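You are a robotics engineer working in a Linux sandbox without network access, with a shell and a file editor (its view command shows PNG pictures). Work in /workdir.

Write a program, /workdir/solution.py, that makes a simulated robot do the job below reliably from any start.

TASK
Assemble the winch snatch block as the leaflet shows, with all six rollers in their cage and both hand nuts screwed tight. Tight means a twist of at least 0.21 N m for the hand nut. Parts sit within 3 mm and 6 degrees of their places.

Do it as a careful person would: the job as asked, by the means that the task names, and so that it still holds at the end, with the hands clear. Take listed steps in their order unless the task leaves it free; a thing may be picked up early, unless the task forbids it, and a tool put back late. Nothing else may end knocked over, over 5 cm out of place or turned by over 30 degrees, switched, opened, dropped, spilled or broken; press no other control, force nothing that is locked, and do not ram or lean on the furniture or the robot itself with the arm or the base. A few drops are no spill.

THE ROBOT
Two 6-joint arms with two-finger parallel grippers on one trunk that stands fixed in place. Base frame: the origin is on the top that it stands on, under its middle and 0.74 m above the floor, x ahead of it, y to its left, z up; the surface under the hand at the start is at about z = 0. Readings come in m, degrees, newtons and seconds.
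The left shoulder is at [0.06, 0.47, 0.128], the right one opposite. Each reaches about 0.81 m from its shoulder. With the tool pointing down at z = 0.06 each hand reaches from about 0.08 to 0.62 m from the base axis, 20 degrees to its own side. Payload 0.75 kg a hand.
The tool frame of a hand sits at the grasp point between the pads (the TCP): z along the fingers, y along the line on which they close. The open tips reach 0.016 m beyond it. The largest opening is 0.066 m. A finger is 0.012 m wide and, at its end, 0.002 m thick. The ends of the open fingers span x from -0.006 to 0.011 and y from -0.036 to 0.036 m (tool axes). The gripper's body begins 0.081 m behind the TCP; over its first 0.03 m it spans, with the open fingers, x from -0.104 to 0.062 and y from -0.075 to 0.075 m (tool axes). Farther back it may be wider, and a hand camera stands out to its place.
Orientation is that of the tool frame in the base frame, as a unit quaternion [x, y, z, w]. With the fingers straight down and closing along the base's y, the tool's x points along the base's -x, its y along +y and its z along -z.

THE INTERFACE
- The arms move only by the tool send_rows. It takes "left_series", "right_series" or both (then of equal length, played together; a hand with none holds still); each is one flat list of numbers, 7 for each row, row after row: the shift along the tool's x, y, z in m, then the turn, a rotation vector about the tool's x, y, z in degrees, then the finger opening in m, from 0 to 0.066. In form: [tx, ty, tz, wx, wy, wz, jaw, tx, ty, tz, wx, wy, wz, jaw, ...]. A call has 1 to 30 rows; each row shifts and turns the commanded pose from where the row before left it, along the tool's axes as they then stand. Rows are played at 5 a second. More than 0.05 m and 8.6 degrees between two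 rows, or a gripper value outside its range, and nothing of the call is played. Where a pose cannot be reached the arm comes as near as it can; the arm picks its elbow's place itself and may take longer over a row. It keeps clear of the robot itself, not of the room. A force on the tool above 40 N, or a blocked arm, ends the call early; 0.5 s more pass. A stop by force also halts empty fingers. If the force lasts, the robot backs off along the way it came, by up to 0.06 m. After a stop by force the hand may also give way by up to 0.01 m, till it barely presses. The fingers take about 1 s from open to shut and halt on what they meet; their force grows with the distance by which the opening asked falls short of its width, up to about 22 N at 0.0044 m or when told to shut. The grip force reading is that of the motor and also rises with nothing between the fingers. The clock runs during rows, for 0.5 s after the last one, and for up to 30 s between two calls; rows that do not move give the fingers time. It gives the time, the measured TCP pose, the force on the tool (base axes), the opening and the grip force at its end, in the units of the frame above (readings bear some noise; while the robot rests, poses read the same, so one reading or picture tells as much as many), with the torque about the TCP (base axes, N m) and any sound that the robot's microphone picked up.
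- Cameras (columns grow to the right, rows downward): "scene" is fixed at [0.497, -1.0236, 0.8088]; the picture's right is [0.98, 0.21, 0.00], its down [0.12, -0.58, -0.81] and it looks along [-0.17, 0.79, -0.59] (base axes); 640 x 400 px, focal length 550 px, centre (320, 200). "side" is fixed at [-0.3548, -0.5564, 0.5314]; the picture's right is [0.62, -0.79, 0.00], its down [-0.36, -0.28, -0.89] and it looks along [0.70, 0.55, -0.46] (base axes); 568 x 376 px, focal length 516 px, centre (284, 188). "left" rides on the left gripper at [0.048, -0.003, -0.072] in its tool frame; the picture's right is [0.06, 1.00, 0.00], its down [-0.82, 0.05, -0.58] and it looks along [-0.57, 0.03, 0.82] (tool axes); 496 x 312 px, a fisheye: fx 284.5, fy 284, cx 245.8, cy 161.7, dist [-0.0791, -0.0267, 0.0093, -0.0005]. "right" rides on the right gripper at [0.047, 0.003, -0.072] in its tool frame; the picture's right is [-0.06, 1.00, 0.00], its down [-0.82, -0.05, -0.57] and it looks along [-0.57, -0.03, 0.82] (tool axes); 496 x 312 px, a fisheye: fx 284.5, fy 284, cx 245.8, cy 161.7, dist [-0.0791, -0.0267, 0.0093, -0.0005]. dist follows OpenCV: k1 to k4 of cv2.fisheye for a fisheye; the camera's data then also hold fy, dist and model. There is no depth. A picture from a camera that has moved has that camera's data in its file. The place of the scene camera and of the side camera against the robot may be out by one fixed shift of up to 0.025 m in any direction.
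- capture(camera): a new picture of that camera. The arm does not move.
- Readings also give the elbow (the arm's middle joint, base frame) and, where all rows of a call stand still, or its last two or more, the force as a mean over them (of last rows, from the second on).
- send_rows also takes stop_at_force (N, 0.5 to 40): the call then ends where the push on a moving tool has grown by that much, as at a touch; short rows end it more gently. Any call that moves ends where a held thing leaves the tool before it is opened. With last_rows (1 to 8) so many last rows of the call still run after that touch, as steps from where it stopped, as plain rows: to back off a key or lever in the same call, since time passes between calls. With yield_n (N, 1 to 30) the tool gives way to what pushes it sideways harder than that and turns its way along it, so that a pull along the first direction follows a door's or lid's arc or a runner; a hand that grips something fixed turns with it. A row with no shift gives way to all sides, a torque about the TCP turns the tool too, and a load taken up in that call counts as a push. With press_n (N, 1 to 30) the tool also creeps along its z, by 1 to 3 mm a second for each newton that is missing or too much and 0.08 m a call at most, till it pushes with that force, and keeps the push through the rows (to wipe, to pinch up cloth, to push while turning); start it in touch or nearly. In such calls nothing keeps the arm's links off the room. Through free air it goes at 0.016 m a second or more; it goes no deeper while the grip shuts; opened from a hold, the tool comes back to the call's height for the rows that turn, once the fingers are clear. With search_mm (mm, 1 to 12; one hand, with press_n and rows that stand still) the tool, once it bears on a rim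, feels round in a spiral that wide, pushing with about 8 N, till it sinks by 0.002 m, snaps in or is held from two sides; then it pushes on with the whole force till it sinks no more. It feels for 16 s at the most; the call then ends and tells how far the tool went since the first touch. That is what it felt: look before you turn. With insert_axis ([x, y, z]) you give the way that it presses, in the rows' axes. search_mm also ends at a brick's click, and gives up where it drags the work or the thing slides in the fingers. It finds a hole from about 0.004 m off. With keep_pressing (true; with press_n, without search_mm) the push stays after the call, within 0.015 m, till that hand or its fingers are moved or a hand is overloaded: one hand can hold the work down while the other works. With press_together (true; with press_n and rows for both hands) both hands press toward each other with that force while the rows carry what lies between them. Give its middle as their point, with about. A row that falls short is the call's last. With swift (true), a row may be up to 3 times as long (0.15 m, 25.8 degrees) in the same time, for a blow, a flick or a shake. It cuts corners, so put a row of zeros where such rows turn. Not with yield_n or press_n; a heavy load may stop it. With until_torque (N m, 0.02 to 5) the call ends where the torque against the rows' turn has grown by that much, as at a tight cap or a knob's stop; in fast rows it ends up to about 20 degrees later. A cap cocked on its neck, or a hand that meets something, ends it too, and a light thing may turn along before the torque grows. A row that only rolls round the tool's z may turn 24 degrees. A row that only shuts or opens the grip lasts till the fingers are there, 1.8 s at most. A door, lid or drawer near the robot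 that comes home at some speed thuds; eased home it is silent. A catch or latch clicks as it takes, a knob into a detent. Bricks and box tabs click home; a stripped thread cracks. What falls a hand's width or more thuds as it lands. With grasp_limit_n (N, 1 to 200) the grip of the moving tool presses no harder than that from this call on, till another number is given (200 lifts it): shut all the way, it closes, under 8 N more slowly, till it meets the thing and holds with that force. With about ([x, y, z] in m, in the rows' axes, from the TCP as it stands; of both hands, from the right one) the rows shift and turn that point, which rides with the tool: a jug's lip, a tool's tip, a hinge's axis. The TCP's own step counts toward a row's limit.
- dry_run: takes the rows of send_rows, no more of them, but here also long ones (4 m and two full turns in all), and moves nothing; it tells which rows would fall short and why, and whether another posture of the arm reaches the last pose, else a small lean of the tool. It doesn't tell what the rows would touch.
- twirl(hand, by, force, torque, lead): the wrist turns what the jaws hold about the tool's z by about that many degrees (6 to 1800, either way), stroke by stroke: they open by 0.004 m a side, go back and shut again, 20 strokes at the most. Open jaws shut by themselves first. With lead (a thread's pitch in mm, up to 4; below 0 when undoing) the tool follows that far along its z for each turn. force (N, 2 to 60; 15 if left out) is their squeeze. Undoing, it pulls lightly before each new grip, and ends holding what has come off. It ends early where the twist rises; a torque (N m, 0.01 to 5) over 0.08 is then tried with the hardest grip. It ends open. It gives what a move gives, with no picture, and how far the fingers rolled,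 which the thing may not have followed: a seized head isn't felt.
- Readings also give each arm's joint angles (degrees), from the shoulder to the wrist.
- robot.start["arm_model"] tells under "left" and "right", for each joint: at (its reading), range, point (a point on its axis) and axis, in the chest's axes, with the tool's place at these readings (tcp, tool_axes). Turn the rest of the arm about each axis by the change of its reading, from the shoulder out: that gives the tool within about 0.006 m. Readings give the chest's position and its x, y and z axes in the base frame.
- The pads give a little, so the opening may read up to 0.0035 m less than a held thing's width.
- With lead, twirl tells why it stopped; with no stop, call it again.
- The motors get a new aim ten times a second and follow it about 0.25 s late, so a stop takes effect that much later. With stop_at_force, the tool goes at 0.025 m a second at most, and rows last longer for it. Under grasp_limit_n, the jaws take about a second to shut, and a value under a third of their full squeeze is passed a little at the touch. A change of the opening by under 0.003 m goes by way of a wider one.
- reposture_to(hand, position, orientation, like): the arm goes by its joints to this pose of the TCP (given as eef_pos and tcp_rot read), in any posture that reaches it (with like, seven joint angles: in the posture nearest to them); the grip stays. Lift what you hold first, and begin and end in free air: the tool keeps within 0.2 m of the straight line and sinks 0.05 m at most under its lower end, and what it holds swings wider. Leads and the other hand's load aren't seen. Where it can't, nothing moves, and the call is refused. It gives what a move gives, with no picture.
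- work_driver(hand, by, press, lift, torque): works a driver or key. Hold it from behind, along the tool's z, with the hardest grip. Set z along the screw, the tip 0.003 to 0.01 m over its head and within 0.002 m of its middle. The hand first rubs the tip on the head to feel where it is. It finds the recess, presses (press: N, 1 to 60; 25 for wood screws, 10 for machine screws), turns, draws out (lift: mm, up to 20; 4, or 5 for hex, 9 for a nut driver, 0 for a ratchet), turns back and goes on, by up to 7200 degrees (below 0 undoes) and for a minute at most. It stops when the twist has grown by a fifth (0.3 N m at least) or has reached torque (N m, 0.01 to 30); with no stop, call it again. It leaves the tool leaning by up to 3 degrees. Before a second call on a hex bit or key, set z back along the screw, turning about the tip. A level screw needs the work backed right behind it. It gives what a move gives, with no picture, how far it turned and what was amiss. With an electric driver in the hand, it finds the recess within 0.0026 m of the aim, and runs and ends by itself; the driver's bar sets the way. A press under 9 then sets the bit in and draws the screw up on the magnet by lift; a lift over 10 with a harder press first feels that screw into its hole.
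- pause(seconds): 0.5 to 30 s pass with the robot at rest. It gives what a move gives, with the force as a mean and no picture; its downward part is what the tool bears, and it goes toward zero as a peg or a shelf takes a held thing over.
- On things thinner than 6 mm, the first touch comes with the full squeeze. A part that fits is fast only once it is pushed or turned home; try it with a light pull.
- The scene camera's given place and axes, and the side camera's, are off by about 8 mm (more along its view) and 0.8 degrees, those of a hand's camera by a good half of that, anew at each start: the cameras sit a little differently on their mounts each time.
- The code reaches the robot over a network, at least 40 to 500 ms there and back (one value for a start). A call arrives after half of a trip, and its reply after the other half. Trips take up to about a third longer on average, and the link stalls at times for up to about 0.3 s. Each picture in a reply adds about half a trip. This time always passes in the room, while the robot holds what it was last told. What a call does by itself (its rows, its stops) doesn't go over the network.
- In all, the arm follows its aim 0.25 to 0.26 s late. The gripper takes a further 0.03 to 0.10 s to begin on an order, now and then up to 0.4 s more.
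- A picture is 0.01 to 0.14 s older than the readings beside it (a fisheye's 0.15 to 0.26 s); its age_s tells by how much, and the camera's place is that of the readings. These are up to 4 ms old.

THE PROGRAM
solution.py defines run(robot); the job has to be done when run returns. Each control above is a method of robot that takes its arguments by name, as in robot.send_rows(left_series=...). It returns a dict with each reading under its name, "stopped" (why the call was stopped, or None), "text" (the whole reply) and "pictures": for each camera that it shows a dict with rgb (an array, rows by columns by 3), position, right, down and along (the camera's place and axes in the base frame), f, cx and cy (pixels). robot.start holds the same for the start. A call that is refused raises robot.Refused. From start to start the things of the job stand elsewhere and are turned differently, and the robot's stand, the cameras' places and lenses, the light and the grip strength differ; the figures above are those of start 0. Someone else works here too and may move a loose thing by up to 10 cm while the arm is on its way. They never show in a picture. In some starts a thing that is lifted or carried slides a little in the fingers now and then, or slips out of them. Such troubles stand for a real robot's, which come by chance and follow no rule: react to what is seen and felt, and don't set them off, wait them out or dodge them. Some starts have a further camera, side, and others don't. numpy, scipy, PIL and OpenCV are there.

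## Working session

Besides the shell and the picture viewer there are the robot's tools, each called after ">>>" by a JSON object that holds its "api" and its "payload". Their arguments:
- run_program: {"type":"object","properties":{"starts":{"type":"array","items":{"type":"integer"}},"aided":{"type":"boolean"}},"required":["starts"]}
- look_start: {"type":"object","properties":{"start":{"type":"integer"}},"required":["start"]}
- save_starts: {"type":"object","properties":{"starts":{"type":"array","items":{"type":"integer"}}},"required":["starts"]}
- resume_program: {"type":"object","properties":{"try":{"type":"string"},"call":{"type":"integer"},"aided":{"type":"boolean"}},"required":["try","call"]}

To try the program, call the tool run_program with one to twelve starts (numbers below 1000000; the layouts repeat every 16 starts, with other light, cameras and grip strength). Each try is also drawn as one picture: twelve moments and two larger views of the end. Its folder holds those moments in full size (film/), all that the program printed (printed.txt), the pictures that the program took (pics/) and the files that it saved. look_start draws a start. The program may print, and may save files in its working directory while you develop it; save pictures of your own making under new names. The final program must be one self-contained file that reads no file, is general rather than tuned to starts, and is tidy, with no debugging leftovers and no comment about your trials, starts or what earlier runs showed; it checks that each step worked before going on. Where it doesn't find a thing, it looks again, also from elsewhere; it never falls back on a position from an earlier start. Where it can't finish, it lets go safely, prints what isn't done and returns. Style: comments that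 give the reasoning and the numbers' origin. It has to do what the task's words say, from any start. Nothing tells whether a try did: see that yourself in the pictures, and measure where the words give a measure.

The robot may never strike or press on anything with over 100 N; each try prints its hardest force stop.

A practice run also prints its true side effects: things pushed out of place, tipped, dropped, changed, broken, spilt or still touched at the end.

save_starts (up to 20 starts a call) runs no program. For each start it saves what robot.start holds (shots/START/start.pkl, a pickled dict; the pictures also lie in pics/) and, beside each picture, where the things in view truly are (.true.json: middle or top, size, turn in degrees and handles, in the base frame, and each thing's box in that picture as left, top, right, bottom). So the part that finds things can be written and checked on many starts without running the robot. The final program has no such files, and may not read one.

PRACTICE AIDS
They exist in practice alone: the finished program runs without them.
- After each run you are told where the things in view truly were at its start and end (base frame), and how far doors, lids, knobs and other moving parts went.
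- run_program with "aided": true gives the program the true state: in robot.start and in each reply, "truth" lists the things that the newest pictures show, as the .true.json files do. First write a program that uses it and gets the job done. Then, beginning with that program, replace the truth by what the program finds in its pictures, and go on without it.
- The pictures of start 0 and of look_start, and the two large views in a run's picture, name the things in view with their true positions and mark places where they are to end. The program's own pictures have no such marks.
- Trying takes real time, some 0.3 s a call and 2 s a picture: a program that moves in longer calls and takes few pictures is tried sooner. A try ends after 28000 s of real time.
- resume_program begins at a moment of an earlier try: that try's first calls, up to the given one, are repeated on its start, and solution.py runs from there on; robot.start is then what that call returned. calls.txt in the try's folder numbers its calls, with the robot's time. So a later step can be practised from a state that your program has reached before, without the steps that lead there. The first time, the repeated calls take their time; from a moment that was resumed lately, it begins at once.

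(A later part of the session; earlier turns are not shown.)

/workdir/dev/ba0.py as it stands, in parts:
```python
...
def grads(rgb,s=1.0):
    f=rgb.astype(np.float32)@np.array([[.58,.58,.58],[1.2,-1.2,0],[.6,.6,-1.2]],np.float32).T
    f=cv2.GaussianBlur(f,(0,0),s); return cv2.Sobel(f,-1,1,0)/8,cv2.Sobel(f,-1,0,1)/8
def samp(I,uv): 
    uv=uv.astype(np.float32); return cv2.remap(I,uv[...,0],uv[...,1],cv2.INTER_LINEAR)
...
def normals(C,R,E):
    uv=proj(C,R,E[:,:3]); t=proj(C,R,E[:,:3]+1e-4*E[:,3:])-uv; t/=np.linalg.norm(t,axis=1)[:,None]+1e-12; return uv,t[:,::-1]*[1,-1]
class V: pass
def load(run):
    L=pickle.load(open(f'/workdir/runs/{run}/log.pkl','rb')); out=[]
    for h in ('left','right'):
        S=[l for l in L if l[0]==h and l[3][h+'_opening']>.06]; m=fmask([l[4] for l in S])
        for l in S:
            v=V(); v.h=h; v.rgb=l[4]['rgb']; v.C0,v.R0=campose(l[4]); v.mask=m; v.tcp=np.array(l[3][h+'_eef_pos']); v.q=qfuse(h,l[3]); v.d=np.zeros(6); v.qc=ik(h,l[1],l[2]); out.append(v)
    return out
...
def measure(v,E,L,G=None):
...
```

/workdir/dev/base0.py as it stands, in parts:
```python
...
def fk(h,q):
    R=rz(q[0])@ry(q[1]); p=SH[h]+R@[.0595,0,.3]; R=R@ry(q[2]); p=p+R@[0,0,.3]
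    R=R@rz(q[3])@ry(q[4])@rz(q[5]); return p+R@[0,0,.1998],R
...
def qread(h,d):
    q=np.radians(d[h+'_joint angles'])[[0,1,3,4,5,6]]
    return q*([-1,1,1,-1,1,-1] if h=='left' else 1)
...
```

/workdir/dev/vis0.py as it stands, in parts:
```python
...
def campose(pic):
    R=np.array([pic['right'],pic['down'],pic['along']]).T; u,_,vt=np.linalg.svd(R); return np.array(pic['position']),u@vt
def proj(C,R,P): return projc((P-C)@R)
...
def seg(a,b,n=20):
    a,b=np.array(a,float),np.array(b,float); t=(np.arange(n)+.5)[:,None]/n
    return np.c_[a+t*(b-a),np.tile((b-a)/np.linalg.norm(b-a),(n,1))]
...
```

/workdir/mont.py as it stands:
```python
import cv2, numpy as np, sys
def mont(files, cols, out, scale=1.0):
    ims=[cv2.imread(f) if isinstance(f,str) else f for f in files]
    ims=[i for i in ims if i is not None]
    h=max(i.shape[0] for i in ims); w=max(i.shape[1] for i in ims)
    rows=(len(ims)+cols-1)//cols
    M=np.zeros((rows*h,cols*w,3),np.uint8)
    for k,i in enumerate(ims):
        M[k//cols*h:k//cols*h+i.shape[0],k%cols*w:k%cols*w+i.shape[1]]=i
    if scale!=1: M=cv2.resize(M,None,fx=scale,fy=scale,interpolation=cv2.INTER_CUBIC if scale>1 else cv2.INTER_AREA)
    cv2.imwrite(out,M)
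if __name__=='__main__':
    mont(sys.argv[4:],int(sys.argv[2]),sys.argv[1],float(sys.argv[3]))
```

View /workdir/v/a.png

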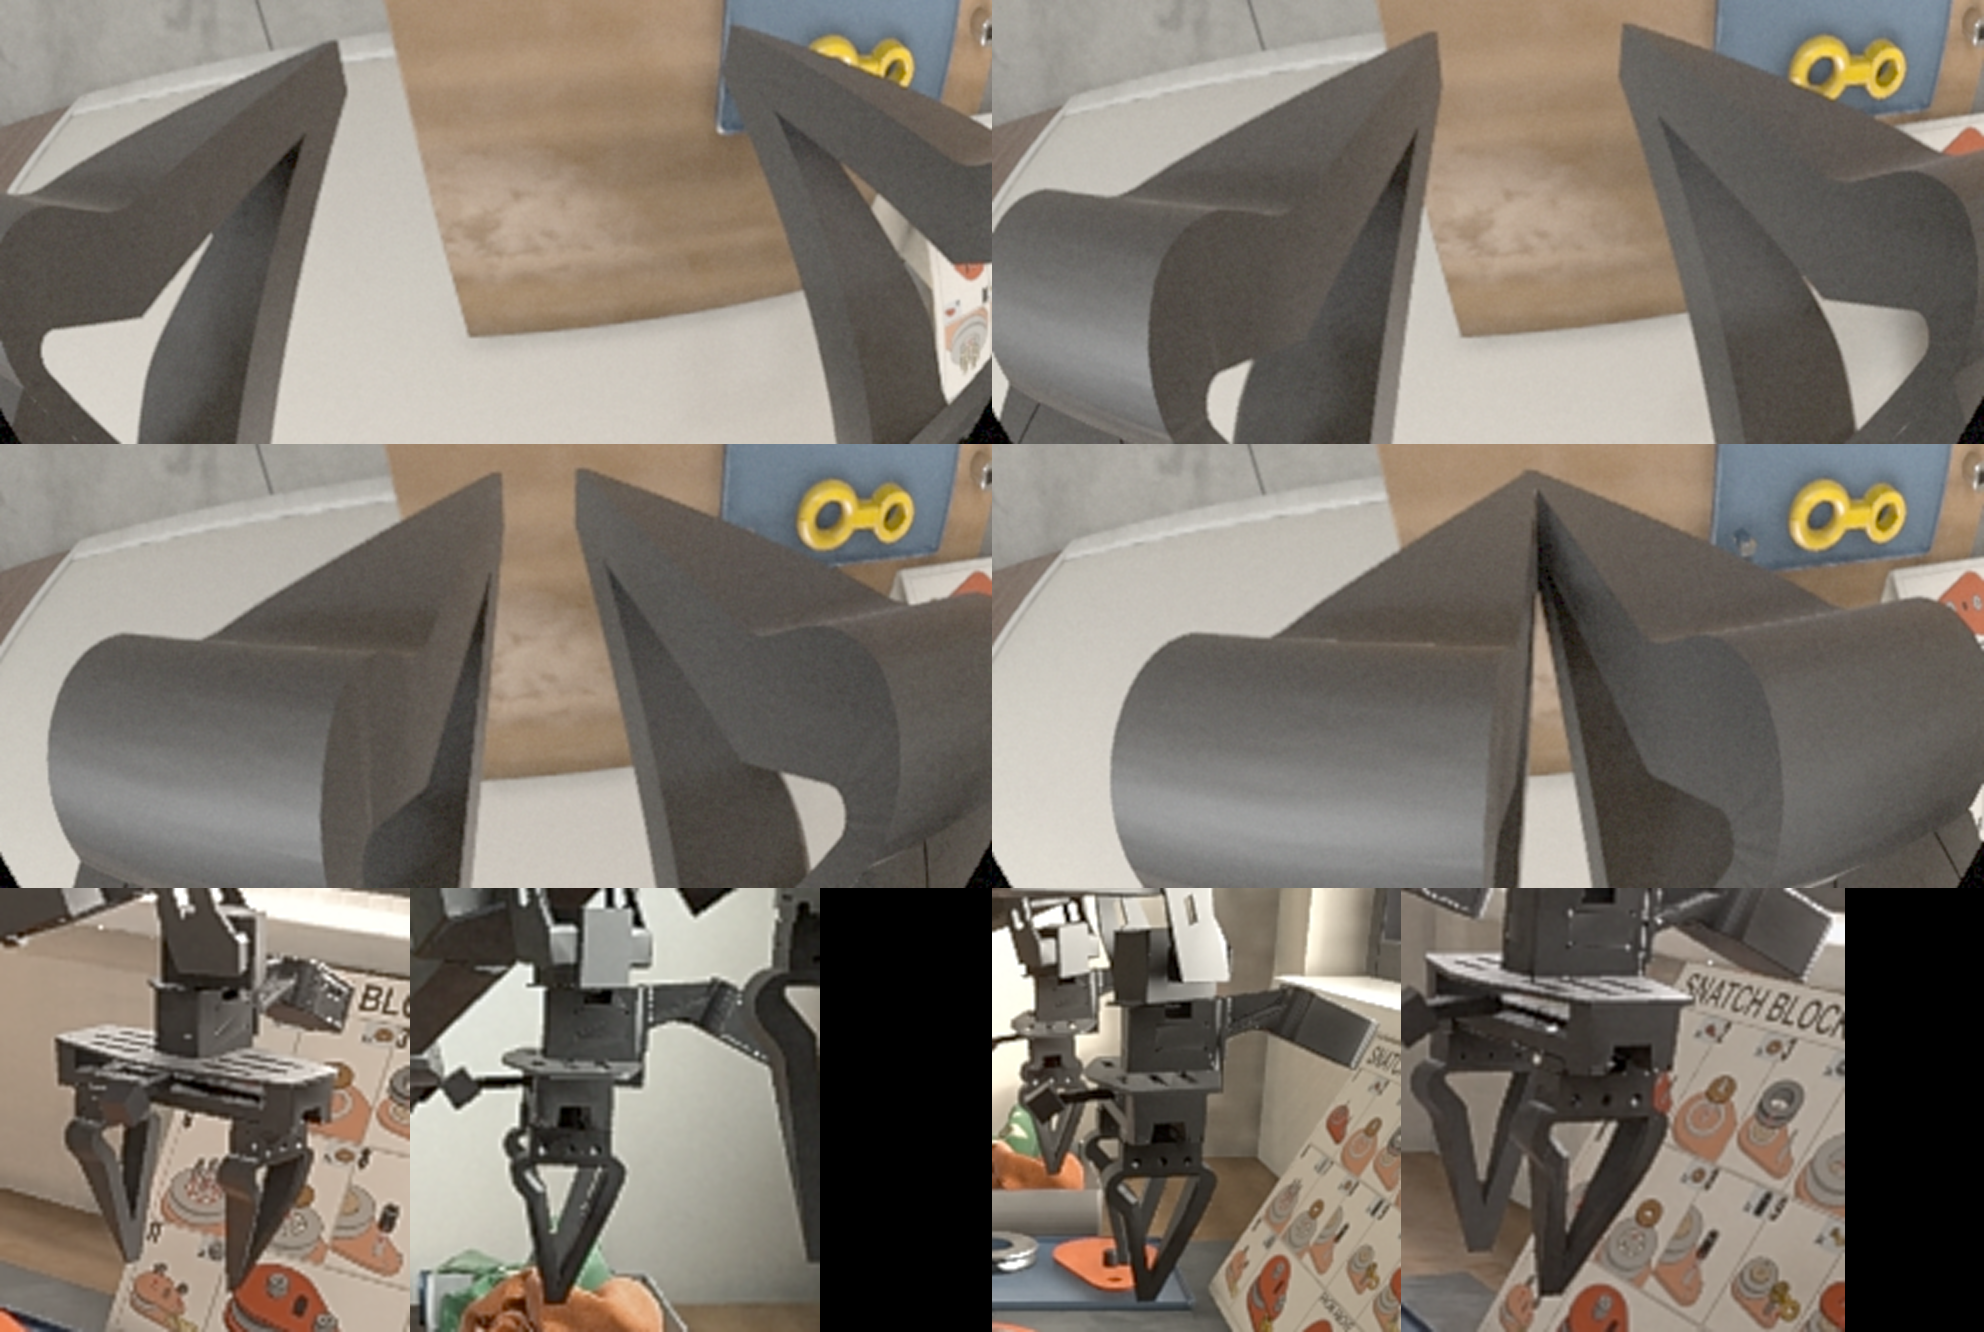

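```bash
cd /workdir/dev; cat > fing0.py <<'E'
from ba0 import *
from scipy.optimize import least_squares
np.set_printoptions(precision=2,suppress=True,linewidth=220)
MT={}
for h in ('left','right'):
    ts=[];Rs=[]
    for s in range(16):
        d=pickle.load(open(f'/workdir/shots/{s}/start.pkl','rb')); C,R=campose(d['pictures'][h])
        q=np.radians(d['arm_model'][h]['at'])[[0,1,3,4,5,6]]*([-1,1,1,-1,1,-1] if h=='left' else 1); p,T=fk(h,q)
        ts.append(T.T@(C-p)); Rs.append(T.T@R)
    M=Rot.from_matrix(Rs); MT[h]=(np.mean(ts,0),M.mean().as_matrix()); print(h,np.mean(ts,0)*1000,np.std(ts,0)*1000,np.degrees((M*M.mean().inv()).as_rotvec().std(0)))
views=[];groups=[]
def add(h,rgb,w,g): views.append(dict(h=h,rgb=rgb,w=w*1000,g=g,G=grads(rgb)))
for run,h,pr in (('003_start0','left',[-.6,-1.48,-6.3,.53,-.32,-.05]),('003_start0','right',[-.55,2.6,-2.9,-.15,-.03,-.13]),('003_start3','left',[3.5,-.9,2.8,.25,-.53,.14]),('003_start3','right',[-2.35,-6.5,1.05,-.24,.13,.07])):
    L=[l for l in pickle.load(open(f'/workdir/runs/{run}/log.pkl','rb')) if l[0]==h]
    for l in L[::9]: add(h,l[4]['rgb'],l[3][h+'_opening'],len(groups))
    groups.append((np.array(pr),np.array([.3,.3,.5,.05,.05,.05])))
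free=(np.zeros(6),np.array([3,3,3,.3,.3,.3]))
for s in range(16):
    d=pickle.load(open(f'/workdir/shots/{s}/start.pkl','rb'))
    for h in ('left','right'):
        if s in (0,3): continue
        add(h,d['pictures'][h]['rgb'],.066,len(groups))
        if s in (2,10,14):
            for l in pickle.load(open(f'/workdir/runs/004_start{s}/log.pkl','rb')):
                if l[0]==h and l[5]['name']=='fingers':
                    if s==2: print(l[3][h+'_opening'],l[3][h+'_grip_force'],end='; ')
                    if l[3][h+'_opening']>.005: add(h,l[4]['rgb'],l[3][h+'_opening'],len(groups))
        groups.append(free)
def fmodel(f,w):
    xa,za,xb,zb,t,xf,tf,t0,xg,tg,xc=f; out=[]
    for s in (-1,1):
        P=lambda x,tt,z:np.array([x,s*(w/2+tt),z])
        out+=[seg(P(xa,t,za),P(xb,t,zb),12)[2:-2],seg(P(xb,t,zb),P(xf,tf,-35),30)[1:],seg(P(xa,t0,za),P(xg,tg,-20),30)[2:]]
    E=np.vstack(out); E[:,:3]/=1000; return E
def cam(v,c): t,R=MT[v['h']]; return t+c[:3]/1000,Rot.from_rotvec(np.radians(c[3:])).as_matrix()@R
# seed from hand-picked corners
pts={66:[(338,40),(346,92),(731,24),(728,77)],30:[(445,31),(449,83),(630,23),(627,76)],12:[(501,29),(504,83),(576,24),(575,78)]}
lin={66:[(265,443),(35,193),(835,443),(992,135)],30:[(399,443),(125,196),(700,443),(940,155)],12:[(472,443),(208,194),(645,443),(875,160)]}
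f0=np.array([6,16,-6,16,0,-25,3,2,22,15,0.])
def r0(x):
    f=x[:11]; C,R=cam(dict(h='right'),x[11:]); r=[]
    for w in pts:
        P=np.array([[f[0],-w/2-f[4],f[1]],[f[2],-w/2-f[4],f[3]],[f[0],w/2+f[4],f[1]],[f[2],w/2+f[4],f[3]]])/1000
        r+=list((proj(C,R,P)-(np.array(pts[w])/2+[-.25,89.75])).ravel())
        uv,n=normals(C,R,fmodel(f,w)[[36,64,101,129]]); r+=list(((np.array(lin[w])/2+[0,90]-uv)*n).sum(1))
    return np.r_[r,(f-f0)/[2,1,2,1,1,10,5,.3,10,10,1],x[11:]/free[1]]
x=least_squares(r0,np.r_[f0,np.zeros(6)]).x; f=x[:11]; print(x)
cs=np.array([g[0] for g in groups])
for gi in range(len(groups)):
    for s,st,n in ((3,1.2,7),(1.5,.4,3)):
        grid=cs[gi]+np.c_[st*np.stack(np.meshgrid(*[np.arange(-n,n+1)]*3),-1).reshape(-1,3),np.zeros(((2*n+1)**3,3))]; sc=0
        for v in [v for v in views if v['g']==gi][:2]:
            E=fmodel(f,v['w']); C,R=cam(v,cs[gi]); _,nn=normals(C,R,E); gx,gy=grads(v['rgb'],s)
            U=proj((MT[v['h']][0]+grid[:,:3]/1000)[:,None],R,E[:,:3]); a,b=samp(gx,U),samp(gy,U)
            sc=sc+np.tanh((np.linalg.norm(a*nn[:,:1]+b*nn[:,1:],axis=-1)-np.linalg.norm(a*nn[:,1:]-b*nn[:,:1],axis=-1))*s/20).sum(1)
        cs[gi]=grid[sc.argmax()]
for L in (5,4,3,2,2):
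    ms=[]
    for v in views:
        o=V(); o.C0,o.R0=cam(v,cs[v['g']]); o.tcp=o.C0; o.d=np.zeros(6); o.mask=np.pad(np.ones((304,488),np.float32),4); ms.append(measure(o,fmodel(f,v['w']),L,v['G']))
    for it in range(2):
        N=11+cs.size; sg=np.r_[[5,3,5,3,2,20,10,2,20,20,1],np.concatenate([g[1] for g in groups])]; H=np.diag(sg**-2.); g=(np.r_[f,cs.ravel()]-np.r_[f0,np.concatenate([g[0] for g in groups])])/sg**2; rs=[]
        for v,m in zip(views,ms):
            def rr(y): return ((proj(*cam(v,y[11:]),fmodel(y[:11],v['w'])[m[0],:3])-m[1])*m[2]).sum(1)
            y=np.r_[f,cs[v['g']]]; r=rr(y); J=np.stack([(rr(y+1e-3*e)-r)/1e-3 for e in np.eye(17)],1); w=m[3]/(1+(r/(L/5))**2); a=np.r_[np.arange(11),11+6*v['g']+np.arange(6)]
            H[np.ix_(a,a)]+=J.T@(J*w[:,None]); g[a]+=J.T@(w*r); rs.append(r)
        dx=-np.linalg.solve(H,g); f=f+dx[:11]; cs=cs+dx[11:].reshape(-1,6)
    print(L,np.median(abs(np.concatenate(rs))),f)
print(np.sqrt(np.diag(np.linalg.inv(H)))[:11]); print(cs[:4]); print(cs.mean(0),cs.std(0),abs(cs).max(0))
c=cs[4+3]; C,R=cam(dict(h='right'),c)
# knuckle points seen in the jaw 12 and jaw 0 pictures of start 2
def tri(obs):
    return least_squares(lambda p:np.concatenate([proj(C,R,np.array([p[0],s*(w/2+p[1]),p[2]])/1000)-[u/2,v/2+90] for s,w,u,v in obs]),[25,15,-30])
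for o in ([(-1,30,125,196),(1,30,940,155),(-1,12,208,194),(1,12,875,160)],[(-1,30,55,189),(-1,12,122,189),(1,12,965,155),(-1,1,208,188),(1,1,932,155)],[(-1,12,48,330),(-1,1,119,330),(-1,30,-12,330)],[(-1,66,305,133),(1,66,776,112),(-1,30,426,128),(1,30,667,116)]): r=tri(o); print(r.x,r.cost)
E
python3 fing0.py
```

```text
left [ 47.49  -2.89 -71.98] [0.94 0.8  0.11] [0.06 0.04 0.05]
right [ 47.32   2.92 -72.16] [0.49 0.6  0.13] [0.06 0.04 0.05]
0.066 0.1; 0.0499 0.1; 0.0301 0.0; 0.0121 0.0; 0.0 25.3; 0.066 0.1; 0.0499 0.1; 0.0301 0.2; 0.0121 0.0; 0.0 25.7; [  6.03  16.11  -3.43  15.3   -0.08 -20.71   3.82   2.    12.5   17.21  -0.    -5.37  -6.24   5.4    1.12  -0.04   0.1 ]
5 0.1426471877471362 [  8.48  13.78  -1.5   13.95  -0.1  -19.16   4.83   1.63  15.25  16.55   0.  ]
4 0.11957110564746368 [  8.42  13.77  -1.5   13.97  -0.09 -19.16   4.81   1.71  15.2   16.42   0.  ]
3 0.11378491051047215 [  8.41  13.77  -1.5   13.95  -0.09 -19.16   4.81   1.72  15.2   16.4    0.  ]
2 0.11292105216139017 [  8.4   13.79  -1.51  13.95  -0.09 -19.15   4.81   1.74  15.21  16.36   0.  ]
2 0.11424174124074077 [  8.41  13.78  -1.51  13.95  -0.09 -19.15   4.81   1.72  15.21  16.37   0.  ]
[0.18 0.27 0.16 0.27 0.03 0.2  0.05 0.28 0.17 0.25 1.  ]
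[[-0.6  -1.85 -5.78  0.49 -0.31  0.02]
 [-0.68  2.52 -1.82 -0.11 -0.03 -0.16]
 [ 3.35 -1.3   3.43  0.25 -0.53  0.13]
 [-2.06 -7.   -0.1  -0.29  0.12  0.24]]
[-0.12 -0.28 -1.21 -0.02 -0.03 -0.  ] [3.22 3.29 3.84 0.23 0.15 0.23] [ 7.74  7.69 10.95  0.49  0.53  0.7 ]
[ 16.34  25.93 -35.15] 45.960636033279876
[ 27.67  21.01 -48.57] 34.522257186178635
[ 24.91  25.03 -58.01] 126.46159970422174
[ 2.53  1.56 -5.08] 1.1918489002942045
```

```bash
cd /workdir
cd dev; python3 - <<'E'
from vis0 import *
np.set_printoptions(precision=2,suppress=True,linewidth=220)
for run in ('003_start0','003_start3','004_start2'):
  for h in ('left','right'):
    L=[l for l in pickle.load(open(f'../runs/{run}/log.pkl','rb')) if l[0]==h]
    t=[];M=[];e=[]
    for l in L:
        C,R=campose(l[4]); T=Rot.from_quat(l[3][h+'_tcp_rot']).as_matrix(); t.append(T.T@(C-l[3][h+'_eef_pos'])); M.append(T.T@R); e.append(fk(h,qread(h,l[3]))[0]-l[3][h+'_eef_pos'])
    M=Rot.from_matrix(M); print(run,h,np.mean(t,0)*1000,np.std(t,0)*1000,np.degrees(M.mean().as_rotvec()),np.degrees((M*M.mean().inv()).as_rotvec().std(0)),np.mean(e,0)*1000,np.std(e,0)*1000)
for s in range(8):
    d=pickle.load(open(f'/workdir/shots/{s}/start.pkl','rb')); h='left'; C,R=campose(d['pictures'][h]); T=Rot.from_quat(d[h+'_tcp_rot']).as_matrix()
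    print(s,T.T@(C-d[h+'_eef_pos'])*1000,(np.array(d['arm_model'][h]['tcp'])+[0,0,.128]-d[h+'_eef_pos'])*1000,np.array(d['arm_model'][h]['at'])-d[h+'_joint angles'])
E
```

```text
003_start0 left [ 47.19  -3.57 -71.89] [0.56 0.24 0.23] [-28.12 -26.4   83.64] [0.05 0.07 0.05] [-0.16  0.09 -0.13] [0.22 0.18 0.2 ]
003_start0 right [ 47.83   3.29 -71.93] [0.32 0.26 0.21] [-26.97 -28.5   90.2 ] [0.05 0.08 0.05] [-0.08 -0.    0.  ] [0.18 0.17 0.25]
003_start3 left [ 46.58  -2.68 -72.15] [0.32 0.74 0.28] [-28.06 -26.47  83.59] [0.06 0.05 0.05] [-0.1   0.07 -0.07] [0.2  0.19 0.21]
003_start3 right [ 48.25   2.78 -71.99] [0.25 0.43 0.19] [-26.84 -28.53  90.18] [0.05 0.05 0.04] [-0.09 -0.03 -0.02] [0.19 0.17 0.26]
004_start2 left [ 47.79  -3.21 -71.93] [0.86 0.81 0.29] [-28.08 -26.41  83.56] [0.09 0.07 0.05] [-0.12  0.04 -0.12] [0.25 0.19 0.28]
004_start2 right [ 47.41   2.93 -71.99] [0.43 0.6  0.19] [-26.89 -28.49  90.14] [0.07 0.07 0.03] [-0.05 -0.03 -0.05] [0.27 0.27 0.29]
0 [ 47.18  -3.99 -71.89] [ 0.2 -0.2  0. ] [-0.05  0.    0.    0.01  0.04  0.03 -0.02]
1 [ 47.68  -2.08 -71.85] [ 0.1 -0.1 -0.1] [-0.02 -0.02  0.   -0.03 -0.02  0.05  0.02]
2 [ 48.43  -3.76 -72.03] [ 0.1 -0.1  0. ] [ 0.    0.05  0.   -0.04  0.03  0.02  0.  ]
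3 [ 46.32  -3.12 -72.17] [ 0.  -0.1  0. ] [-0.02 -0.03  0.    0.04  0.    0.01  0.02]
4 [ 46.67  -1.67 -72.15] [0.1 0.2 0.1] [ 0.01  0.02  0.    0.03 -0.05 -0.02  0.01]
5 [ 48.67  -2.98 -71.85] [ 0.1 -0.1 -0.1] [ 0.01  0.01  0.    0.03 -0.05 -0.02 -0.05]
6 [ 48.13  -1.82 -72.23] [ 0.1 -0.2  0.1] [ 0.02  0.01  0.   -0.04 -0.02 -0.03 -0.02]
7 [ 46.32  -2.89 -71.77] [ 0.  -0.2 -0.1] [ 0.01  0.01  0.    0.   -0.04 -0.04  0.  ]
```

```bash
cd /workdir/dev; python3 - <<'E'
from vis0 import *
np.set_printoptions(precision=2,suppress=True,linewidth=220)
for run in ('003_start0','003_start3','004_start2','004_start14'):
  for h in ('left','right'):
    L=[l for l in pickle.load(open(f'../runs/{run}/log.pkl','rb')) if l[0]==h]
    A=[];b=[];M=[]
    for l in L:
        C,R=campose(l[4]); T=Rot.from_quat(l[3][h+'_tcp_rot']).as_matrix(); A.append(np.c_[T,np.eye(3)]); b.append(C-l[3][h+'_eef_pos']); M.append(T.T@R)
    A=np.vstack(A);b=np.concatenate(b); x=np.linalg.lstsq(A,b,rcond=None)[0]
    M=Rot.from_matrix(M); rv=np.degrees((M*M.mean().inv()).as_rotvec()); c=np.concatenate([A[3*i:3*i+3,:3]@rv[i] for i in range(len(L))]); y=np.linalg.lstsq(A,c,rcond=None)[0]
    print(run,h,x*1000,(A@x-b).reshape(-1,3).std(0)*1000,y)
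E
```

```text
003_start0 left [ 47.47  -2.86 -71.48   0.03  -0.98   0.39] [0.18 0.15 0.13] [ 0.05 -0.01  0.02  0.07 -0.01  0.01]
003_start0 right [ 47.54   2.81 -71.47  -0.42   0.46   0.53] [0.14 0.16 0.15] [ 0.07  0.03  0.05  0.1  -0.    0.03]
003_start3 left [ 47.47  -2.84 -71.44   1.25  -0.33   0.57] [0.15 0.15 0.17] [-0.03  0.01  0.09 -0.02  0.    0.1 ]
003_start3 right [ 47.52   2.81 -71.45  -0.71  -0.27   0.68] [0.18 0.13 0.13] [-0.02 -0.02 -0.01 -0.03  0.01 -0.  ]
004_start2 left [ 47.49  -2.88 -71.57  -0.95  -0.84   0.29] [0.18 0.15 0.22] [ 0.   -0.01  0.17  0.06  0.04  0.18]
004_start2 right [ 47.51   2.91 -71.76   0.04   0.7    0.28] [0.17 0.1  0.18] [0.   0.   0.15 0.05 0.04 0.15]
004_start14 left [ 47.47  -2.79 -71.62   1.19   0.78   0.43] [0.16 0.16 0.16] [-0.01  0.03  0.07 -0.01 -0.07  0.07]
004_start14 right [ 47.5    2.89 -71.4   -0.23  -0.86   0.76] [0.19 0.14 0.17] [-0.01  0.    0.07 -0.02 -0.08  0.07]
```

```bash
cd /workdir
mkdir -p dev/src; cat > dev/build.sh <<'E'
#!/bin/bash
# usage: build.sh [harness.py]  -> /workdir/solution.py ; dev/lib.py is the same without harness
cd /workdir/dev
python3 - "$@" <<'P'
import glob,sys
src='\n\n\n'.join(open(f).read().strip('\n') for f in sorted(glob.glob('src/*.py')))+'\n'
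open('lib.py','w').write(src)
for h in sys.argv[1:]: src+='\n\n'+open(h).read()
compile(src,'solution.py','exec')
open('../solution.py','w').write(src)
P
E
chmod +x dev/build.sh
cat > dev/src/00_head.py <<'E'
"""Assembles the winch snatch block in the order of its leaflet.

Lengths are in mm and angles in radians; metres and degrees appear only at the robot's
interface. A pose is a 4 x 4 matrix in the base frame. The "hand" frame has its origin
between the fingertips, z up along the fingers, y along their closing line and x towards
the side that the hand's camera looks at, so an upright hand is a plain turn about z.
"""
import itertools

import cv2
import numpy as np
from scipy.spatial.transform import Rotation

DEG = np.pi / 180


class Setback(Exception):
    """A step did not work out; it may be tried again after a fresh look."""
E
cat > dev/src/10_geom.py <<'E'
# ------------------------------------------------------------------------------ poses

def rot_z(angle):
    c, s = np.cos(angle), np.sin(angle)
    return np.array([[c, -s, 0], [s, c, 0], [0, 0, 1]])


def rot_y(angle):
    c, s = np.cos(angle), np.sin(angle)
    return np.array([[c, 0, s], [0, 1, 0], [-s, 0, c]])


def rot(vector):
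    return cv2.Rodrigues(np.array(vector, float))[0]


def rotvec(matrix):
    return Rotation.from_matrix(matrix).as_rotvec()


def pose(position=(0, 0, 0), axes=np.eye(3)):
    result = np.eye(4)
    result[:3, :3], result[:3, 3] = axes, position
    return result


def inverse(frame):
    return pose(-frame[:3, :3].T @ frame[:3, 3], frame[:3, :3].T)


def apply(frame, points):
    return np.asarray(points) @ frame[:3, :3].T + frame[:3, 3]


def raised(frame, height):
    return pose((0, 0, height)) @ frame


def nudged(frame, twist):
    """The pose shifted by twist[:3] and turned about its own origin by twist[3:]."""
    return pose(frame[:3, 3] + twist[:3], rot(twist[3:]) @ frame[:3, :3])


def twist_between(old, new):
    return np.r_[new[:3, 3] - old[:3, 3], rotvec(new[:3, :3] @ old[:3, :3].T)]


def yaw_of(frame):
    return np.arctan2(frame[1, 0] - frame[0, 1], frame[0, 0] + frame[1, 1])


def tilt_of(frame):
    return np.arccos(np.clip(frame[2, 2], -1, 1))


def wrap(angle, period=2 * np.pi):
    return (angle + period / 2) % period - period / 2


def length(vectors):
    return np.linalg.norm(vectors, axis=-1)


def apart(one, other):
    """Level distance between two poses."""
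    return length(one[:2, 3] - other[:2, 3])
E
cat > dev/src/20_arm.py <<'E'
# ------------------------------------------------------------------------------- arms

# The hand frame in the tool frame; the fingertips' middle was triangulated from pictures.
HAND = pose((3.45, 0, 13.9), np.diag([-1.0, 1.0, -1.0]))
OPEN = 66.0

# What parts an arm's readings from the truth, with the spread that each term may have.
# These terms account for the camera's true pose to about 0.3 mm and 0.1 degrees.
OFFSET, FLEX, SHIFT, LEAN, MOUNT = (slice(0, 6), slice(6, 10), slice(10, 13),
                                    slice(13, 15), slice(15, 21))
ERROR_SPREAD = np.r_[np.array([1.2, 0.5, 0.5, 3.5, 3.5, 1.5]) * DEG,  # joint zeros
                     np.array([0.1, 0.15, 0.3, 0.3]) * DEG,           # bending per N m
                     4, 4, 3, 0.3 * DEG, 0.3 * DEG,                   # the arm's foot
                     4, 4, 4, np.full(3, 0.35 * DEG)]                 # camera on its mount

# How far each joint trails its command while it slides (measured by sweeping to and fro).
FRICTION_LAG = np.array([0.14, 1.0, 0.45, 0.1, 0.2, 0.1]) * DEG


class Linkage:
    """One arm's six joints: waist, shoulder, elbow, forearm roll, wrist pitch and roll."""

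    def __init__(self, start, side):
        model = start["arm_model"][side]
        points = np.array(model["point"]) * 1000
        self.shoulder = points[1] + np.array(start["chest position"]) * 1000
        upper = points[3] - points[1]
        self.links = length([upper, points[5] - points[3],
                             np.array(model["tcp"]) * 1000 - points[5]])
        # The upper arm is cranked: the elbow lies ahead of where the shoulder's angle points.
        ahead = np.cross(model["axis"][1], (0, 0, 1))
        self.crank = np.arctan2(upper @ ahead, upper[2]) - model["at"][1] * DEG
        self.limits = np.delete(model["range"], 2, axis=0) * DEG
        self.errors = np.zeros(len(ERROR_SPREAD))
        self.mid_bench = self.joints(pose((300, self.shoulder[1] / 3, 60)))

    def chain(self, q):
        """The hand's pose, and each joint's axis and a point on it."""
        waist = rot_z(q[0])
        elbow = self.shoulder + self.links[0] * waist @ rot_y(q[1] + self.crank)[:, 2]
        forearm = waist @ rot_y(q[1] + q[2]) @ rot_z(q[3])
        wrist = elbow + self.links[1] * forearm[:, 2]
        tool = forearm @ rot_y(q[4]) @ rot_z(q[5])
        axes = [waist[:, 2], waist[:, 1], waist[:, 1], forearm[:, 2], forearm[:, 1], tool[:, 2]]
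        points = [self.shoulder, self.shoulder, elbow, wrist, wrist, wrist]
        return (pose(wrist + self.links[2] * tool[:, 2], tool) @ HAND,
                np.array(axes), np.array(points))

    def jacobian(self, q):
        hand, axes, points = self.chain(q)
        return np.vstack([np.cross(axes, hand[:3, 3] - points).T, axes.T])

    def joints(self, hand):
        """Inverse of chain(); a pose out of reach gives a stretched elbow."""
        tool = hand @ inverse(HAND)
        wrist = tool[:3, 3] - self.links[2] * tool[:3, 2] - self.shoulder
        a, b = self.links[:2]
        bend = np.arccos(np.clip((wrist @ wrist - a * a - b * b) / (2 * a * b), -1, 1))
        waist = np.arctan2(wrist[1], wrist[0])
        upper = (np.arctan2(length(wrist[:2]), wrist[2])
                 - np.arctan2(b * np.sin(bend), a + b * np.cos(bend)))
        rest = (rot_z(waist) @ rot_y(upper + bend)).T @ tool[:3, :3]
        return np.array([waist, upper - self.crank, bend + self.crank,
                         np.arctan2(rest[1, 2], rest[0, 2]), tilt_of(rest),
                         np.arctan2(rest[2, 1], -rest[2, 0])])

    def _misreading(self, q, errors):
        """True minus read joint angles: a false zero, and bending under the arm's weight."""
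        hand, axes, points = self.chain(q)
        middles = [(points[1] + points[2]) / 2, (points[2] + points[3]) / 2,
                   apply(hand, (0, 0, 125))]
        # About 8 N a link; only the proportions matter, as the give is calibrated.
        levers = np.array([sum(m - points[j] for m in middles[min(j, 3) - 1:])
                           for j in range(1, 5)])
        torques = 0.008 * (axes[1:5, 1] * levers[:, 0] - axes[1:5, 0] * levers[:, 1])
        return errors[OFFSET] + np.r_[0, errors[FLEX] * torques, 0]

    def _footing(self, errors):
        """Misplacement of the whole arm, such that SHIFT is the hand's error at mid-bench."""
        q = self.mid_bench
        bent = self.chain(q + self._misreading(q, errors))[0][:3, 3]
        lean = rot(np.r_[errors[LEAN], 0])
        return pose(self.chain(q)[0][:3, 3] + errors[SHIFT] - lean @ bent, lean)

    def true_pose(self, q, errors=None):
        errors = self.errors if errors is None else errors
        return self._footing(errors) @ self.chain(q + self._misreading(q, errors))[0]

    def readings_at(self, hand):
        """The joint readings at which the hand truly has this pose."""
        q = self.joints(inverse(self._footing(self.errors)) @ hand)
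        return q - self._misreading(q - self.errors[OFFSET], self.errors)

    def reaches(self, hand, least_bend=20 * DEG):
        """A nearly straight elbow counts as out of reach: friction rules the arm there."""
        q = self.readings_at(hand)
        spare = np.minimum(q - self.limits[:, 0], self.limits[:, 1] - q)
        return q[2] - self.crank > least_bend and q[4] > 12 * DEG and spare.min() > 5 * DEG


class Arm:
    """Moves one hand to true poses, making up for the friction in its joints."""

    def __init__(self, robot, side):
        self.robot, self.side = robot, side
        self.linkage = Linkage(robot.start, side)
        self._take(robot.start)
        read = self.linkage.chain(self.q)[0]
        self.mount = inverse(read) @ camera_pose(robot.start["pictures"][side])
        self.aim = self.q.copy()   # the commanded joint angles
        self.sag = np.zeros(6)     # command minus reading, were there no friction
        self.jaw = self.opening    # the commanded opening

    def _take(self, reply):
        self.reply = reply
        tool = pose(np.array(reply[self.side + "_eef_pos"]) * 1000,
                    Rotation.from_quat(reply[self.side + "_tcp_rot"]).as_matrix())
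        self.q = self.linkage.joints(tool @ HAND)
        self.opening = reply[self.side + "_opening"] * 1000

    @property
    def hand(self):
        return self.linkage.true_pose(self.q)

    def bearing(self, position):
        offset = np.asarray(position)[:2] - self.linkage.shoulder[:2]
        return np.arctan2(offset[1], offset[0])

    def look(self):
        return View(self, self.robot.capture(camera=self.side)["pictures"][self.side])

    def _rows(self, aims):
        """Rows that lead the command through these joint angles, within the row limits."""
        rows = []
        tools = [self.linkage.chain(q)[0] @ inverse(HAND) for q in [self.aim, *aims]]
        for old, new in zip(tools, tools[1:]):
            twist = twist_between(old, new)
            count = 1 + int(max(length(twist[:3]) / 49, length(twist[3:]) / (8.5 * DEG)))
            for i in range(count):
                axes = nudged(old, twist * i / count)[:3, :3]
                rows.append([*(twist[:3] @ axes / count / 1000),
                             *(twist[3:] @ axes / count / DEG), self.jaw / 1000])
        return rows

    def _series(self, rows):
        return {self.side + "_series": [float(value) for row in rows for value in row]}

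    def _send(self, aims, **options):
        rows = self._rows(aims)
        for first in range(0, len(rows), 30):
            self._take(self.robot.send_rows(**self._series(rows[first:first + 30]), **options))
            if self.reply["stopped"] or "out of reach" in self.reply["text"]:
                self.aim = self.q + self.sag   # the command stays about where the arm got to
                raise Setback(f"the {self.side} arm stopped: "
                              f"{self.reply['stopped'] or 'pose out of reach'}")
        self.aim = aims[-1]

    def follow(self, path, rest=0, free=True):
        """Runs through these poses, one a row, and waits for so many more rows.

        Each joint is commanded ahead by its friction lag. In free air a joint that slid
        tells its sag anew; in contact the shortfall is a push and is not learnt.
        """
        before = q = self.q
        lead = np.clip(self.aim - q - self.sag, -FRICTION_LAG, FRICTION_LAG)
        aims, run = [], np.zeros(6)
        for hand in path:
            goal = self.linkage.readings_at(hand)
            if len(path) == 1:
                goal = q + self._spare_shoulder(goal - q, lead)
            step, q = goal - q, goal
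            run = np.where(run * step > 0, run + step, step)
            lead = np.where(abs(run) > 0.02 * DEG + 0.05 * FRICTION_LAG,
                            np.sign(run) * FRICTION_LAG, lead)
            aims.append(q + self.sag + lead)
        self._send(aims + aims[-1:] * rest)
        if free:
            slid = ((self.q - (q - run)) * np.sign(run) > 0.08 * DEG) & (run * lead > 0)
            excess = self.aim - self.q - self.sag
            self.sag += excess - np.where(slid, lead, np.clip(excess, -FRICTION_LAG, FRICTION_LAG))

    def _spare_shoulder(self, step, lead):
        """Leaves a small reversal of the stickiest joint to elbow and wrist instead."""
        if step[1] * lead[1] > 0 or abs(step[1]) > 0.4 * DEG:
            return step
        shifts = self.linkage.jacobian(self.q)[:3]
        others = step.copy()
        others[1] = 0
        others[[2, 4]] += np.linalg.lstsq(shifts[:, [2, 4]], shifts[:, 1] * step[1], rcond=None)[0]
        return others

    def line(self, start, end, pace):
        """Poses on a straight way; the hand turns the way round that its wrist allows."""
        rolls = [wrap(yaw_of(h) - self.bearing(h[:3, 3])) for h in (start, end)]
        leans = [rotvec(rot_z(-yaw_of(h)) @ h[:3, :3]) for h in (start, end)]
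        shift = end[:3, 3] - start[:3, 3]
        turn = rolls[1] + self.bearing(end[:3, 3]) - rolls[0] - self.bearing(start[:3, 3])
        count = 1 + int(max(length(shift) / pace,
                            np.hypot(turn, length(leans[1] - leans[0])) / (7.5 * DEG)))
        return [pose(start[:3, 3] + t * shift,
                     rot_z(yaw_of(start) + t * turn) @ rot(leans[0] + t * (leans[1] - leans[0])))
                for t in np.arange(1, count + 1) / count]

    def move(self, *stations, pace=35, rest=0):
        """Goes straight from station to station, at so many mm a row."""
        starts = [self.hand, *stations]
        self.follow([hand for start, end in zip(starts, stations)
                     for hand in self.line(start, end, pace)], rest)

    def settle(self, goal, within=0.3, height=0.8):
        """Corrects until the hand reads that near to the goal, sideways and in height."""
        for _ in range(8):
            miss = goal[:3, 3] - self.hand[:3, 3]
            if length(miss[:2]) < within and abs(miss[2]) < height:
                return
            self.follow([goal])

    def fingers(self, opening):
        self.jaw = float(np.clip(opening, 0, OPEN))
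        self._send([self.aim] * 3)
E
cat > dev/src/30_view.py <<'E'
def camera_pose(picture):
    axes = np.array([picture["right"], picture["down"], picture["along"]]).T
    return pose(np.array(picture["position"]) * 1000, Rotation.from_matrix(axes).as_matrix())
class View:
    def __init__(self,arm,picture): self.picture=picture
E
cat > dev/h_survey.py <<'E'
import pickle
SURVEY=[(4,330,0,20),(12,430,30,15),(28,440,-10,10),(44,440,-45,15),(60,430,20,20),(76,370,-20,25),(72,270,-70,25),(52,330,-120,25),(38,270,-50,30),(42,380,60,25),(26,430,120,25),(14,300,80,25)]
def run(robot):
    np.set_printoptions(precision=2,suppress=True,linewidth=200)
    arms=[Arm(robot,s) for s in ('left','right')]; log=[]; out=open('ctl.txt','w')
    for a in arms: a.move(pose((330,a.linkage.shoulder[1],230)))
    for a in arms:
        sg=-np.sign(a.linkage.shoulder[1])
        for az,r,roll,tilt in SURVEY:
            axes=rot_z(sg*(az+roll)*DEG)@rot_y(tilt*DEG)
            cam=a.linkage.shoulder*[1,1,0]+rot_z(sg*az*DEG)@[r,0,255]
            h=pose(cam-axes@a.mount[:3,3],axes)
            if not a.linkage.reaches(h): print('no',az,r); continue
            try: a.move(h,rest=2)
            except Setback as e: print(az,r,[l for l in a.reply['text'].split('\n') if 'reach' in l])
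            print(az,r,a.hand[:3,3]-h[:3,3],a.sag/DEG,file=out)
            log.append((a.side,a.reply,a.look().picture))
        rng=np.random.default_rng(0)
        for k in range(3):
            h=pose((rng.uniform(200,330),-sg*rng.uniform(0,200),130),rot_z(sg*1+rng.uniform(-1.5,1.5)))
            a.move(raised(h,20),h); f=lambda t:print(t,rot_z(a.q[0]).T@(a.hand[:3,3]-h[:3,3]),twist_between(h,a.hand)[3:]/DEG,(a.aim-a.q-a.sag)/FRICTION_LAG,file=out); f('move')
            for i in range(4): a.follow([h]); f(' corr')
            for i in range(4): h=raised(h,-5); a.follow([h]); f(' down')
        a.move(pose((330,a.linkage.shoulder[1],230)))
    pickle.dump((robot.start,log),open('survey.pkl','wb')); out.close()
E
dev/build.sh h_survey.py
```

```text
(no output)
```

>>> {"api": "run_program", "payload": {"starts": [1,10]}}

```text
start 1: the program ran to its end; ended at 133 s after 106 calls; force stops 0; side effects: none; picture: runs/006_start1/film.png
truly, at the start (base frame, m): lower cheek middle [0.242, 0.11, 0.031], turned 14.0 degrees; thrust washer middle [0.333, -0.133, 0.014], turned -90.0 degrees; thrust washer middle [0.333, -0.211, 0.014], turned -90.0 degrees; inner race middle [0.625, -0.188, 0.011], turned 90.0 degrees; rope sheave middle [0.3, 0.401, 0.015], turned -91.0 degrees; roller cage middle [0.445, 0.144, 0.01], turned -150.0 degrees; steel roller middle [0.493, -0.127, 0.014], turned -105.0 degrees; steel roller middle [0.404, -0.247, 0.014], turned 69.0 degrees; steel roller middle [0.179, -0.279, 0.01], turned 33.0 degrees; steel roller middle [0.456, -0.004, 0.01], turned -126.0 degrees; steel roller middle [0.303, -0.057, 0.01], turned -43.0 degrees; steel roller middle [0.187, -0.369, 0.01], turned 76.0 degrees; spacer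 bush middle [0.628, -0.258, 0.015], turned 166.0 degrees; anchor eye middle [0.469, -0.206, 0.012], turned -90.0 degrees; upper cheek middle [0.434, 0.357, 0.024], turned -91.0 degrees; hand nut middle [0.442, 0.048, 0.009], turned 16.0 degrees
truly, at the end (base frame, m): lower cheek middle [0.242, 0.11, 0.031], turned 14.0 degrees; thrust washer middle [0.333, -0.133, 0.014], turned -90.0 degrees; thrust washer middle [0.333, -0.211, 0.014], turned -90.0 degrees; inner race middle [0.625, -0.188, 0.011], turned 90.0 degrees; rope sheave middle [0.3, 0.401, 0.015], turned -91.0 degrees; roller cage middle [0.445, 0.144, 0.01], turned -150.0 degrees; steel roller middle [0.493, -0.127, 0.014], turned -105.0 degrees; steel roller middle [0.404, -0.247, 0.014], turned 69.0 degrees; steel roller middle [0.179, -0.279, 0.01], turned 33.0 degrees; steel roller middle [0.456, -0.004, 0.01], turned -126.0 degrees; steel roller middle [0.303, -0.057, 0.01], turned -43.0 degrees; steel roller middle [0.187, -0.369, 0.01], turned 76.0 degrees; spacer bush middle [0.628, -0.258, 0.015], turned 166.0 degrees; anchor eye middle [0.469, -0.206, 0.012], turned -90.0 degrees; upper cheek middle [0.434, 0.357, 0.024], turned -91.0 degrees; hand nut middle [0.442, 0.048, 0.009], turned 16.0 degrees

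start 10: the program ran to its end; ended at 133 s after 106 calls; force stops 0; side effects: none; picture: runs/006_start10/film.png
truly, at the start (base frame, m): lower cheek middle [0.243, 0.083, 0.031], turned -107.0 degrees; thrust washer middle [0.333, -0.133, 0.014], turned -90.0 degrees; thrust washer middle [0.333, -0.211, 0.014], turned -90.0 degrees; inner race middle [0.122, -0.322, 0.011], turned 113.0 degrees; rope sheave middle [0.301, 0.407, 0.015], turned -92.0 degrees; roller cage middle [0.396, 0.126, 0.01], turned -49.0 degrees; steel roller middle [0.282, -0.078, 0.01], turned -117.0 degrees; steel roller middle [0.424, -0.058, 0.01], turned 135.0 degrees; steel roller middle [0.228, -0.099, 0.01], turned -23.0 degrees; steel roller middle [0.325, -0.346, 0.01], turned 153.0 degrees; steel roller middle [0.318, -0.39, 0.01], turned 78.0 degrees; steel roller middle [0.209, -0.163, 0.01], turned -174.0 degrees; spacer bush middle [0.453, -0.01, 0.015], turned 33.0 degrees; anchor eye middle [0.469, -0.206, 0.012], turned -90.0 degrees; upper cheek middle [0.433, 0.358, 0.024], turned -92.0 degrees; hand nut middle [0.162, -0.225, 0.009], turned -22.0 degrees
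truly, at the end (base frame, m): lower cheek middle [0.243, 0.083, 0.031], turned -107.0 degrees; thrust washer middle [0.333, -0.133, 0.014], turned -90.0 degrees; thrust washer middle [0.333, -0.211, 0.014], turned -90.0 degrees; inner race middle [0.122, -0.322, 0.011], turned 113.0 degrees; rope sheave middle [0.301, 0.407, 0.015], turned -92.0 degrees; roller cage middle [0.396, 0.126, 0.01], turned -49.0 degrees; steel roller middle [0.282, -0.078, 0.01], turned -117.0 degrees; steel roller middle [0.424, -0.058, 0.01], turned 135.0 degrees; steel roller middle [0.228, -0.099, 0.01], turned -23.0 degrees; steel roller middle [0.325, -0.346, 0.01], turned 153.0 degrees; steel roller middle [0.318, -0.39, 0.01], turned 78.0 degrees; steel roller middle [0.209, -0.163, 0.01], turned -174.0 degrees; spacer bush middle [0.453, -0.01, 0.015], turned 33.0 degrees; anchor eye middle [0.469, -0.206, 0.012], turned -90.0 degrees; upper cheek middle [0.433, 0.358, 0.024], turned -92.0 degrees; hand nut middle [0.162, -0.225, 0.009], turned -22.0 degrees
```

```bash
cd /workdir; head -39 runs/006_start1/ctl.txt; python3 - <<'E'
import pickle
from mont import mont
L=pickle.load(open('runs/006_start10/survey.pkl','rb'))[1]
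mont([l[2]['rgb'][:,:,::-1] for l in L],5,'v/a.png',.75)
E
```

```text
4 330 [-2.4   1.83 -2.93] [-0.82  0.22 -0.91  0.84  0.4  -0.87]
12 430 [ 1.66 -5.86  0.16] [-0.2  -0.75  0.72  0.86 -0.46  0.09]
28 440 [ 0.41  2.99 -1.08] [-0.44 -0.4  -0.07  0.61  0.04 -0.44]
44 440 [-1.32  0.35 -0.47] [-0.13 -0.44 -0.08  0.08 -0.25 -0.14]
60 430 [-0.19 -2.99  1.88] [ 0.15 -0.85  1.05 -0.12 -0.64  0.41]
76 370 [ 1.83  2.82 -1.14] [-0.08 -0.46  0.24 -0.46 -0.27  0.03]
72 270 [ 0.08 -1.94  2.84] [-0.01 -0.28  0.66 -0.25 -0.33 -0.04]
52 330 [-2.66  1.25 -1.35] [-0.23  0.28 -0.35  0.38  0.12 -0.47]
38 270 [1.41 0.95 0.17] [-0.52  0.1  -0.13  0.35 -0.04 -0.48]
42 380 [-2.18 -3.91 -1.8 ] [ 0.17 -0.27  0.01  0.21  0.01  0.04]
26 430 [0.77 1.72 0.34] [-0.14 -0.24  0.06  0.36 -0.03 -0.03]
14 300 [-0.5   0.    1.36] [-0.34  0.33 -0.11  0.73  0.28 -0.46]
move [-1.64 -0.27 -4.12] [ 1.3  -0.47 -0.22] [ 1.  1.  1. -1. -1.  1.]
 corr [-0.7  -1.88 -5.69] [ 0.49  0.32 -0.01] [ 1.   -1.    0.18 -1.   -1.    1.  ]
 corr [ 1.42 -0.52 -0.1 ] [-0.11 -0.04 -0.01] [ 1. -1. -1.  1.  1.  1.]
 corr [-0.9   1.39  0.61] [ 0.04 -0.11  0.14] [ 1. -1.  1.  1.  1.  1.]
 corr [-1.16 -1.07  0.11] [ 0.04 -0.11 -0.22] [-1.   -0.95  1.   -1.   -1.    0.73]
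 down [0.58 0.64 2.19] [-0.64 -0.26  0.25] [ 1.   -0.88  1.   -1.   -1.   -1.  ]
 down [-1.24  0.5   2.38] [-0.4   0.08 -0.01] [-1.  1.  1.  1. -1.  1.]
 down [-0.67 -0.31 -0.61] [-0.32 -0.13 -0.01] [-1.  1.  1.  1. -1. -1.]
 down [-0.7  -0.27 -2.2 ] [ 0.28  0.23 -0.12] [-1.    1.    0.79  1.   -1.   -1.  ]
move [1.02 1.   2.27] [-0.16 -0.6  -0.21] [-0.09  1.    1.   -1.   -1.   -0.46]
 corr [ 0.84  0.84 -1.21] [ 0.24 -0.09 -0.1 ] [ 1.  1.  1. -1. -1.  1.]
 corr [ 0.04 -0.09  0.51] [0.43 0.28 0.13] [ 0.79  1.   -1.   -1.    1.   -1.  ]
 corr [ 0.31 -0.04 -0.18] [ 0.64  0.42 -0.21] [-1.    0.74  1.    1.   -1.    1.  ]
 corr [ 0.51 -0.6   0.31] [-0.13  0.1   0.36] [-0.94 -1.    1.    1.   -1.   -1.  ]
 down [ 1.9  -0.23  1.99] [-0.64 -0.42 -0.1 ] [-0.17 -0.97  1.    1.   -1.    1.  ]
 down [ 0.36 -0.14 -1.69] [ 0.31  0.27 -0.1 ] [ 1.  1.  1. -1. -1.  1.]
 down [-0.9  -0.92 -0.7 ] [ 0.34  0.04 -0.1 ] [-1.  1.  1.  1. -1. -1.]
 down [-1.07 -0.72 -0.7 ] [ 0.11  0.01 -0.1 ] [ 1.  1.  1. -1. -1.  1.]
move [-1.44  0.23  0.78] [-0.46  0.09  0.1 ] [-0.55  1.    1.    1.   -1.   -0.98]
 corr [ 0.46 -0.13 -1.19] [0.1  0.21 0.25] [-1.  1. -1.  1.  1. -1.]
 corr [0.92 0.4  0.73] [ 0.5   0.27 -0.  ] [-1.    0.74 -1.    1.    1.    1.  ]
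 corr [-0.8  -0.34 -1.19] [ 0.1   0.21 -0.26] [-1. -1.  1. -1. -1. -1.]
 corr [1.43 0.24 1.57] [-0.4  -0.32 -0.26] [-1.   -1.   -1.    1.    0.27 -1.  ]
 down [-0.36 -0.15 -0.83] [-0.5  -0.27 -0.  ] [-1.   -0.98  1.   -1.   -1.   -1.  ]
 down [ 0.75 -0.1  -1.01] [-0.05 -0.1  -0.  ] [-0.67  1.   -1.    1.   -1.   -1.  ]
 down [-0.41 -0.08  0.51] [ 0.26  0.01 -0.  ] [ 1.  1.  1. -1. -1.  1.]
 down [-0.13 -0.08  1.01] [ 0.1   0.21 -0.  ] [ 1.  1.  1. -1. -1.  1.]
```

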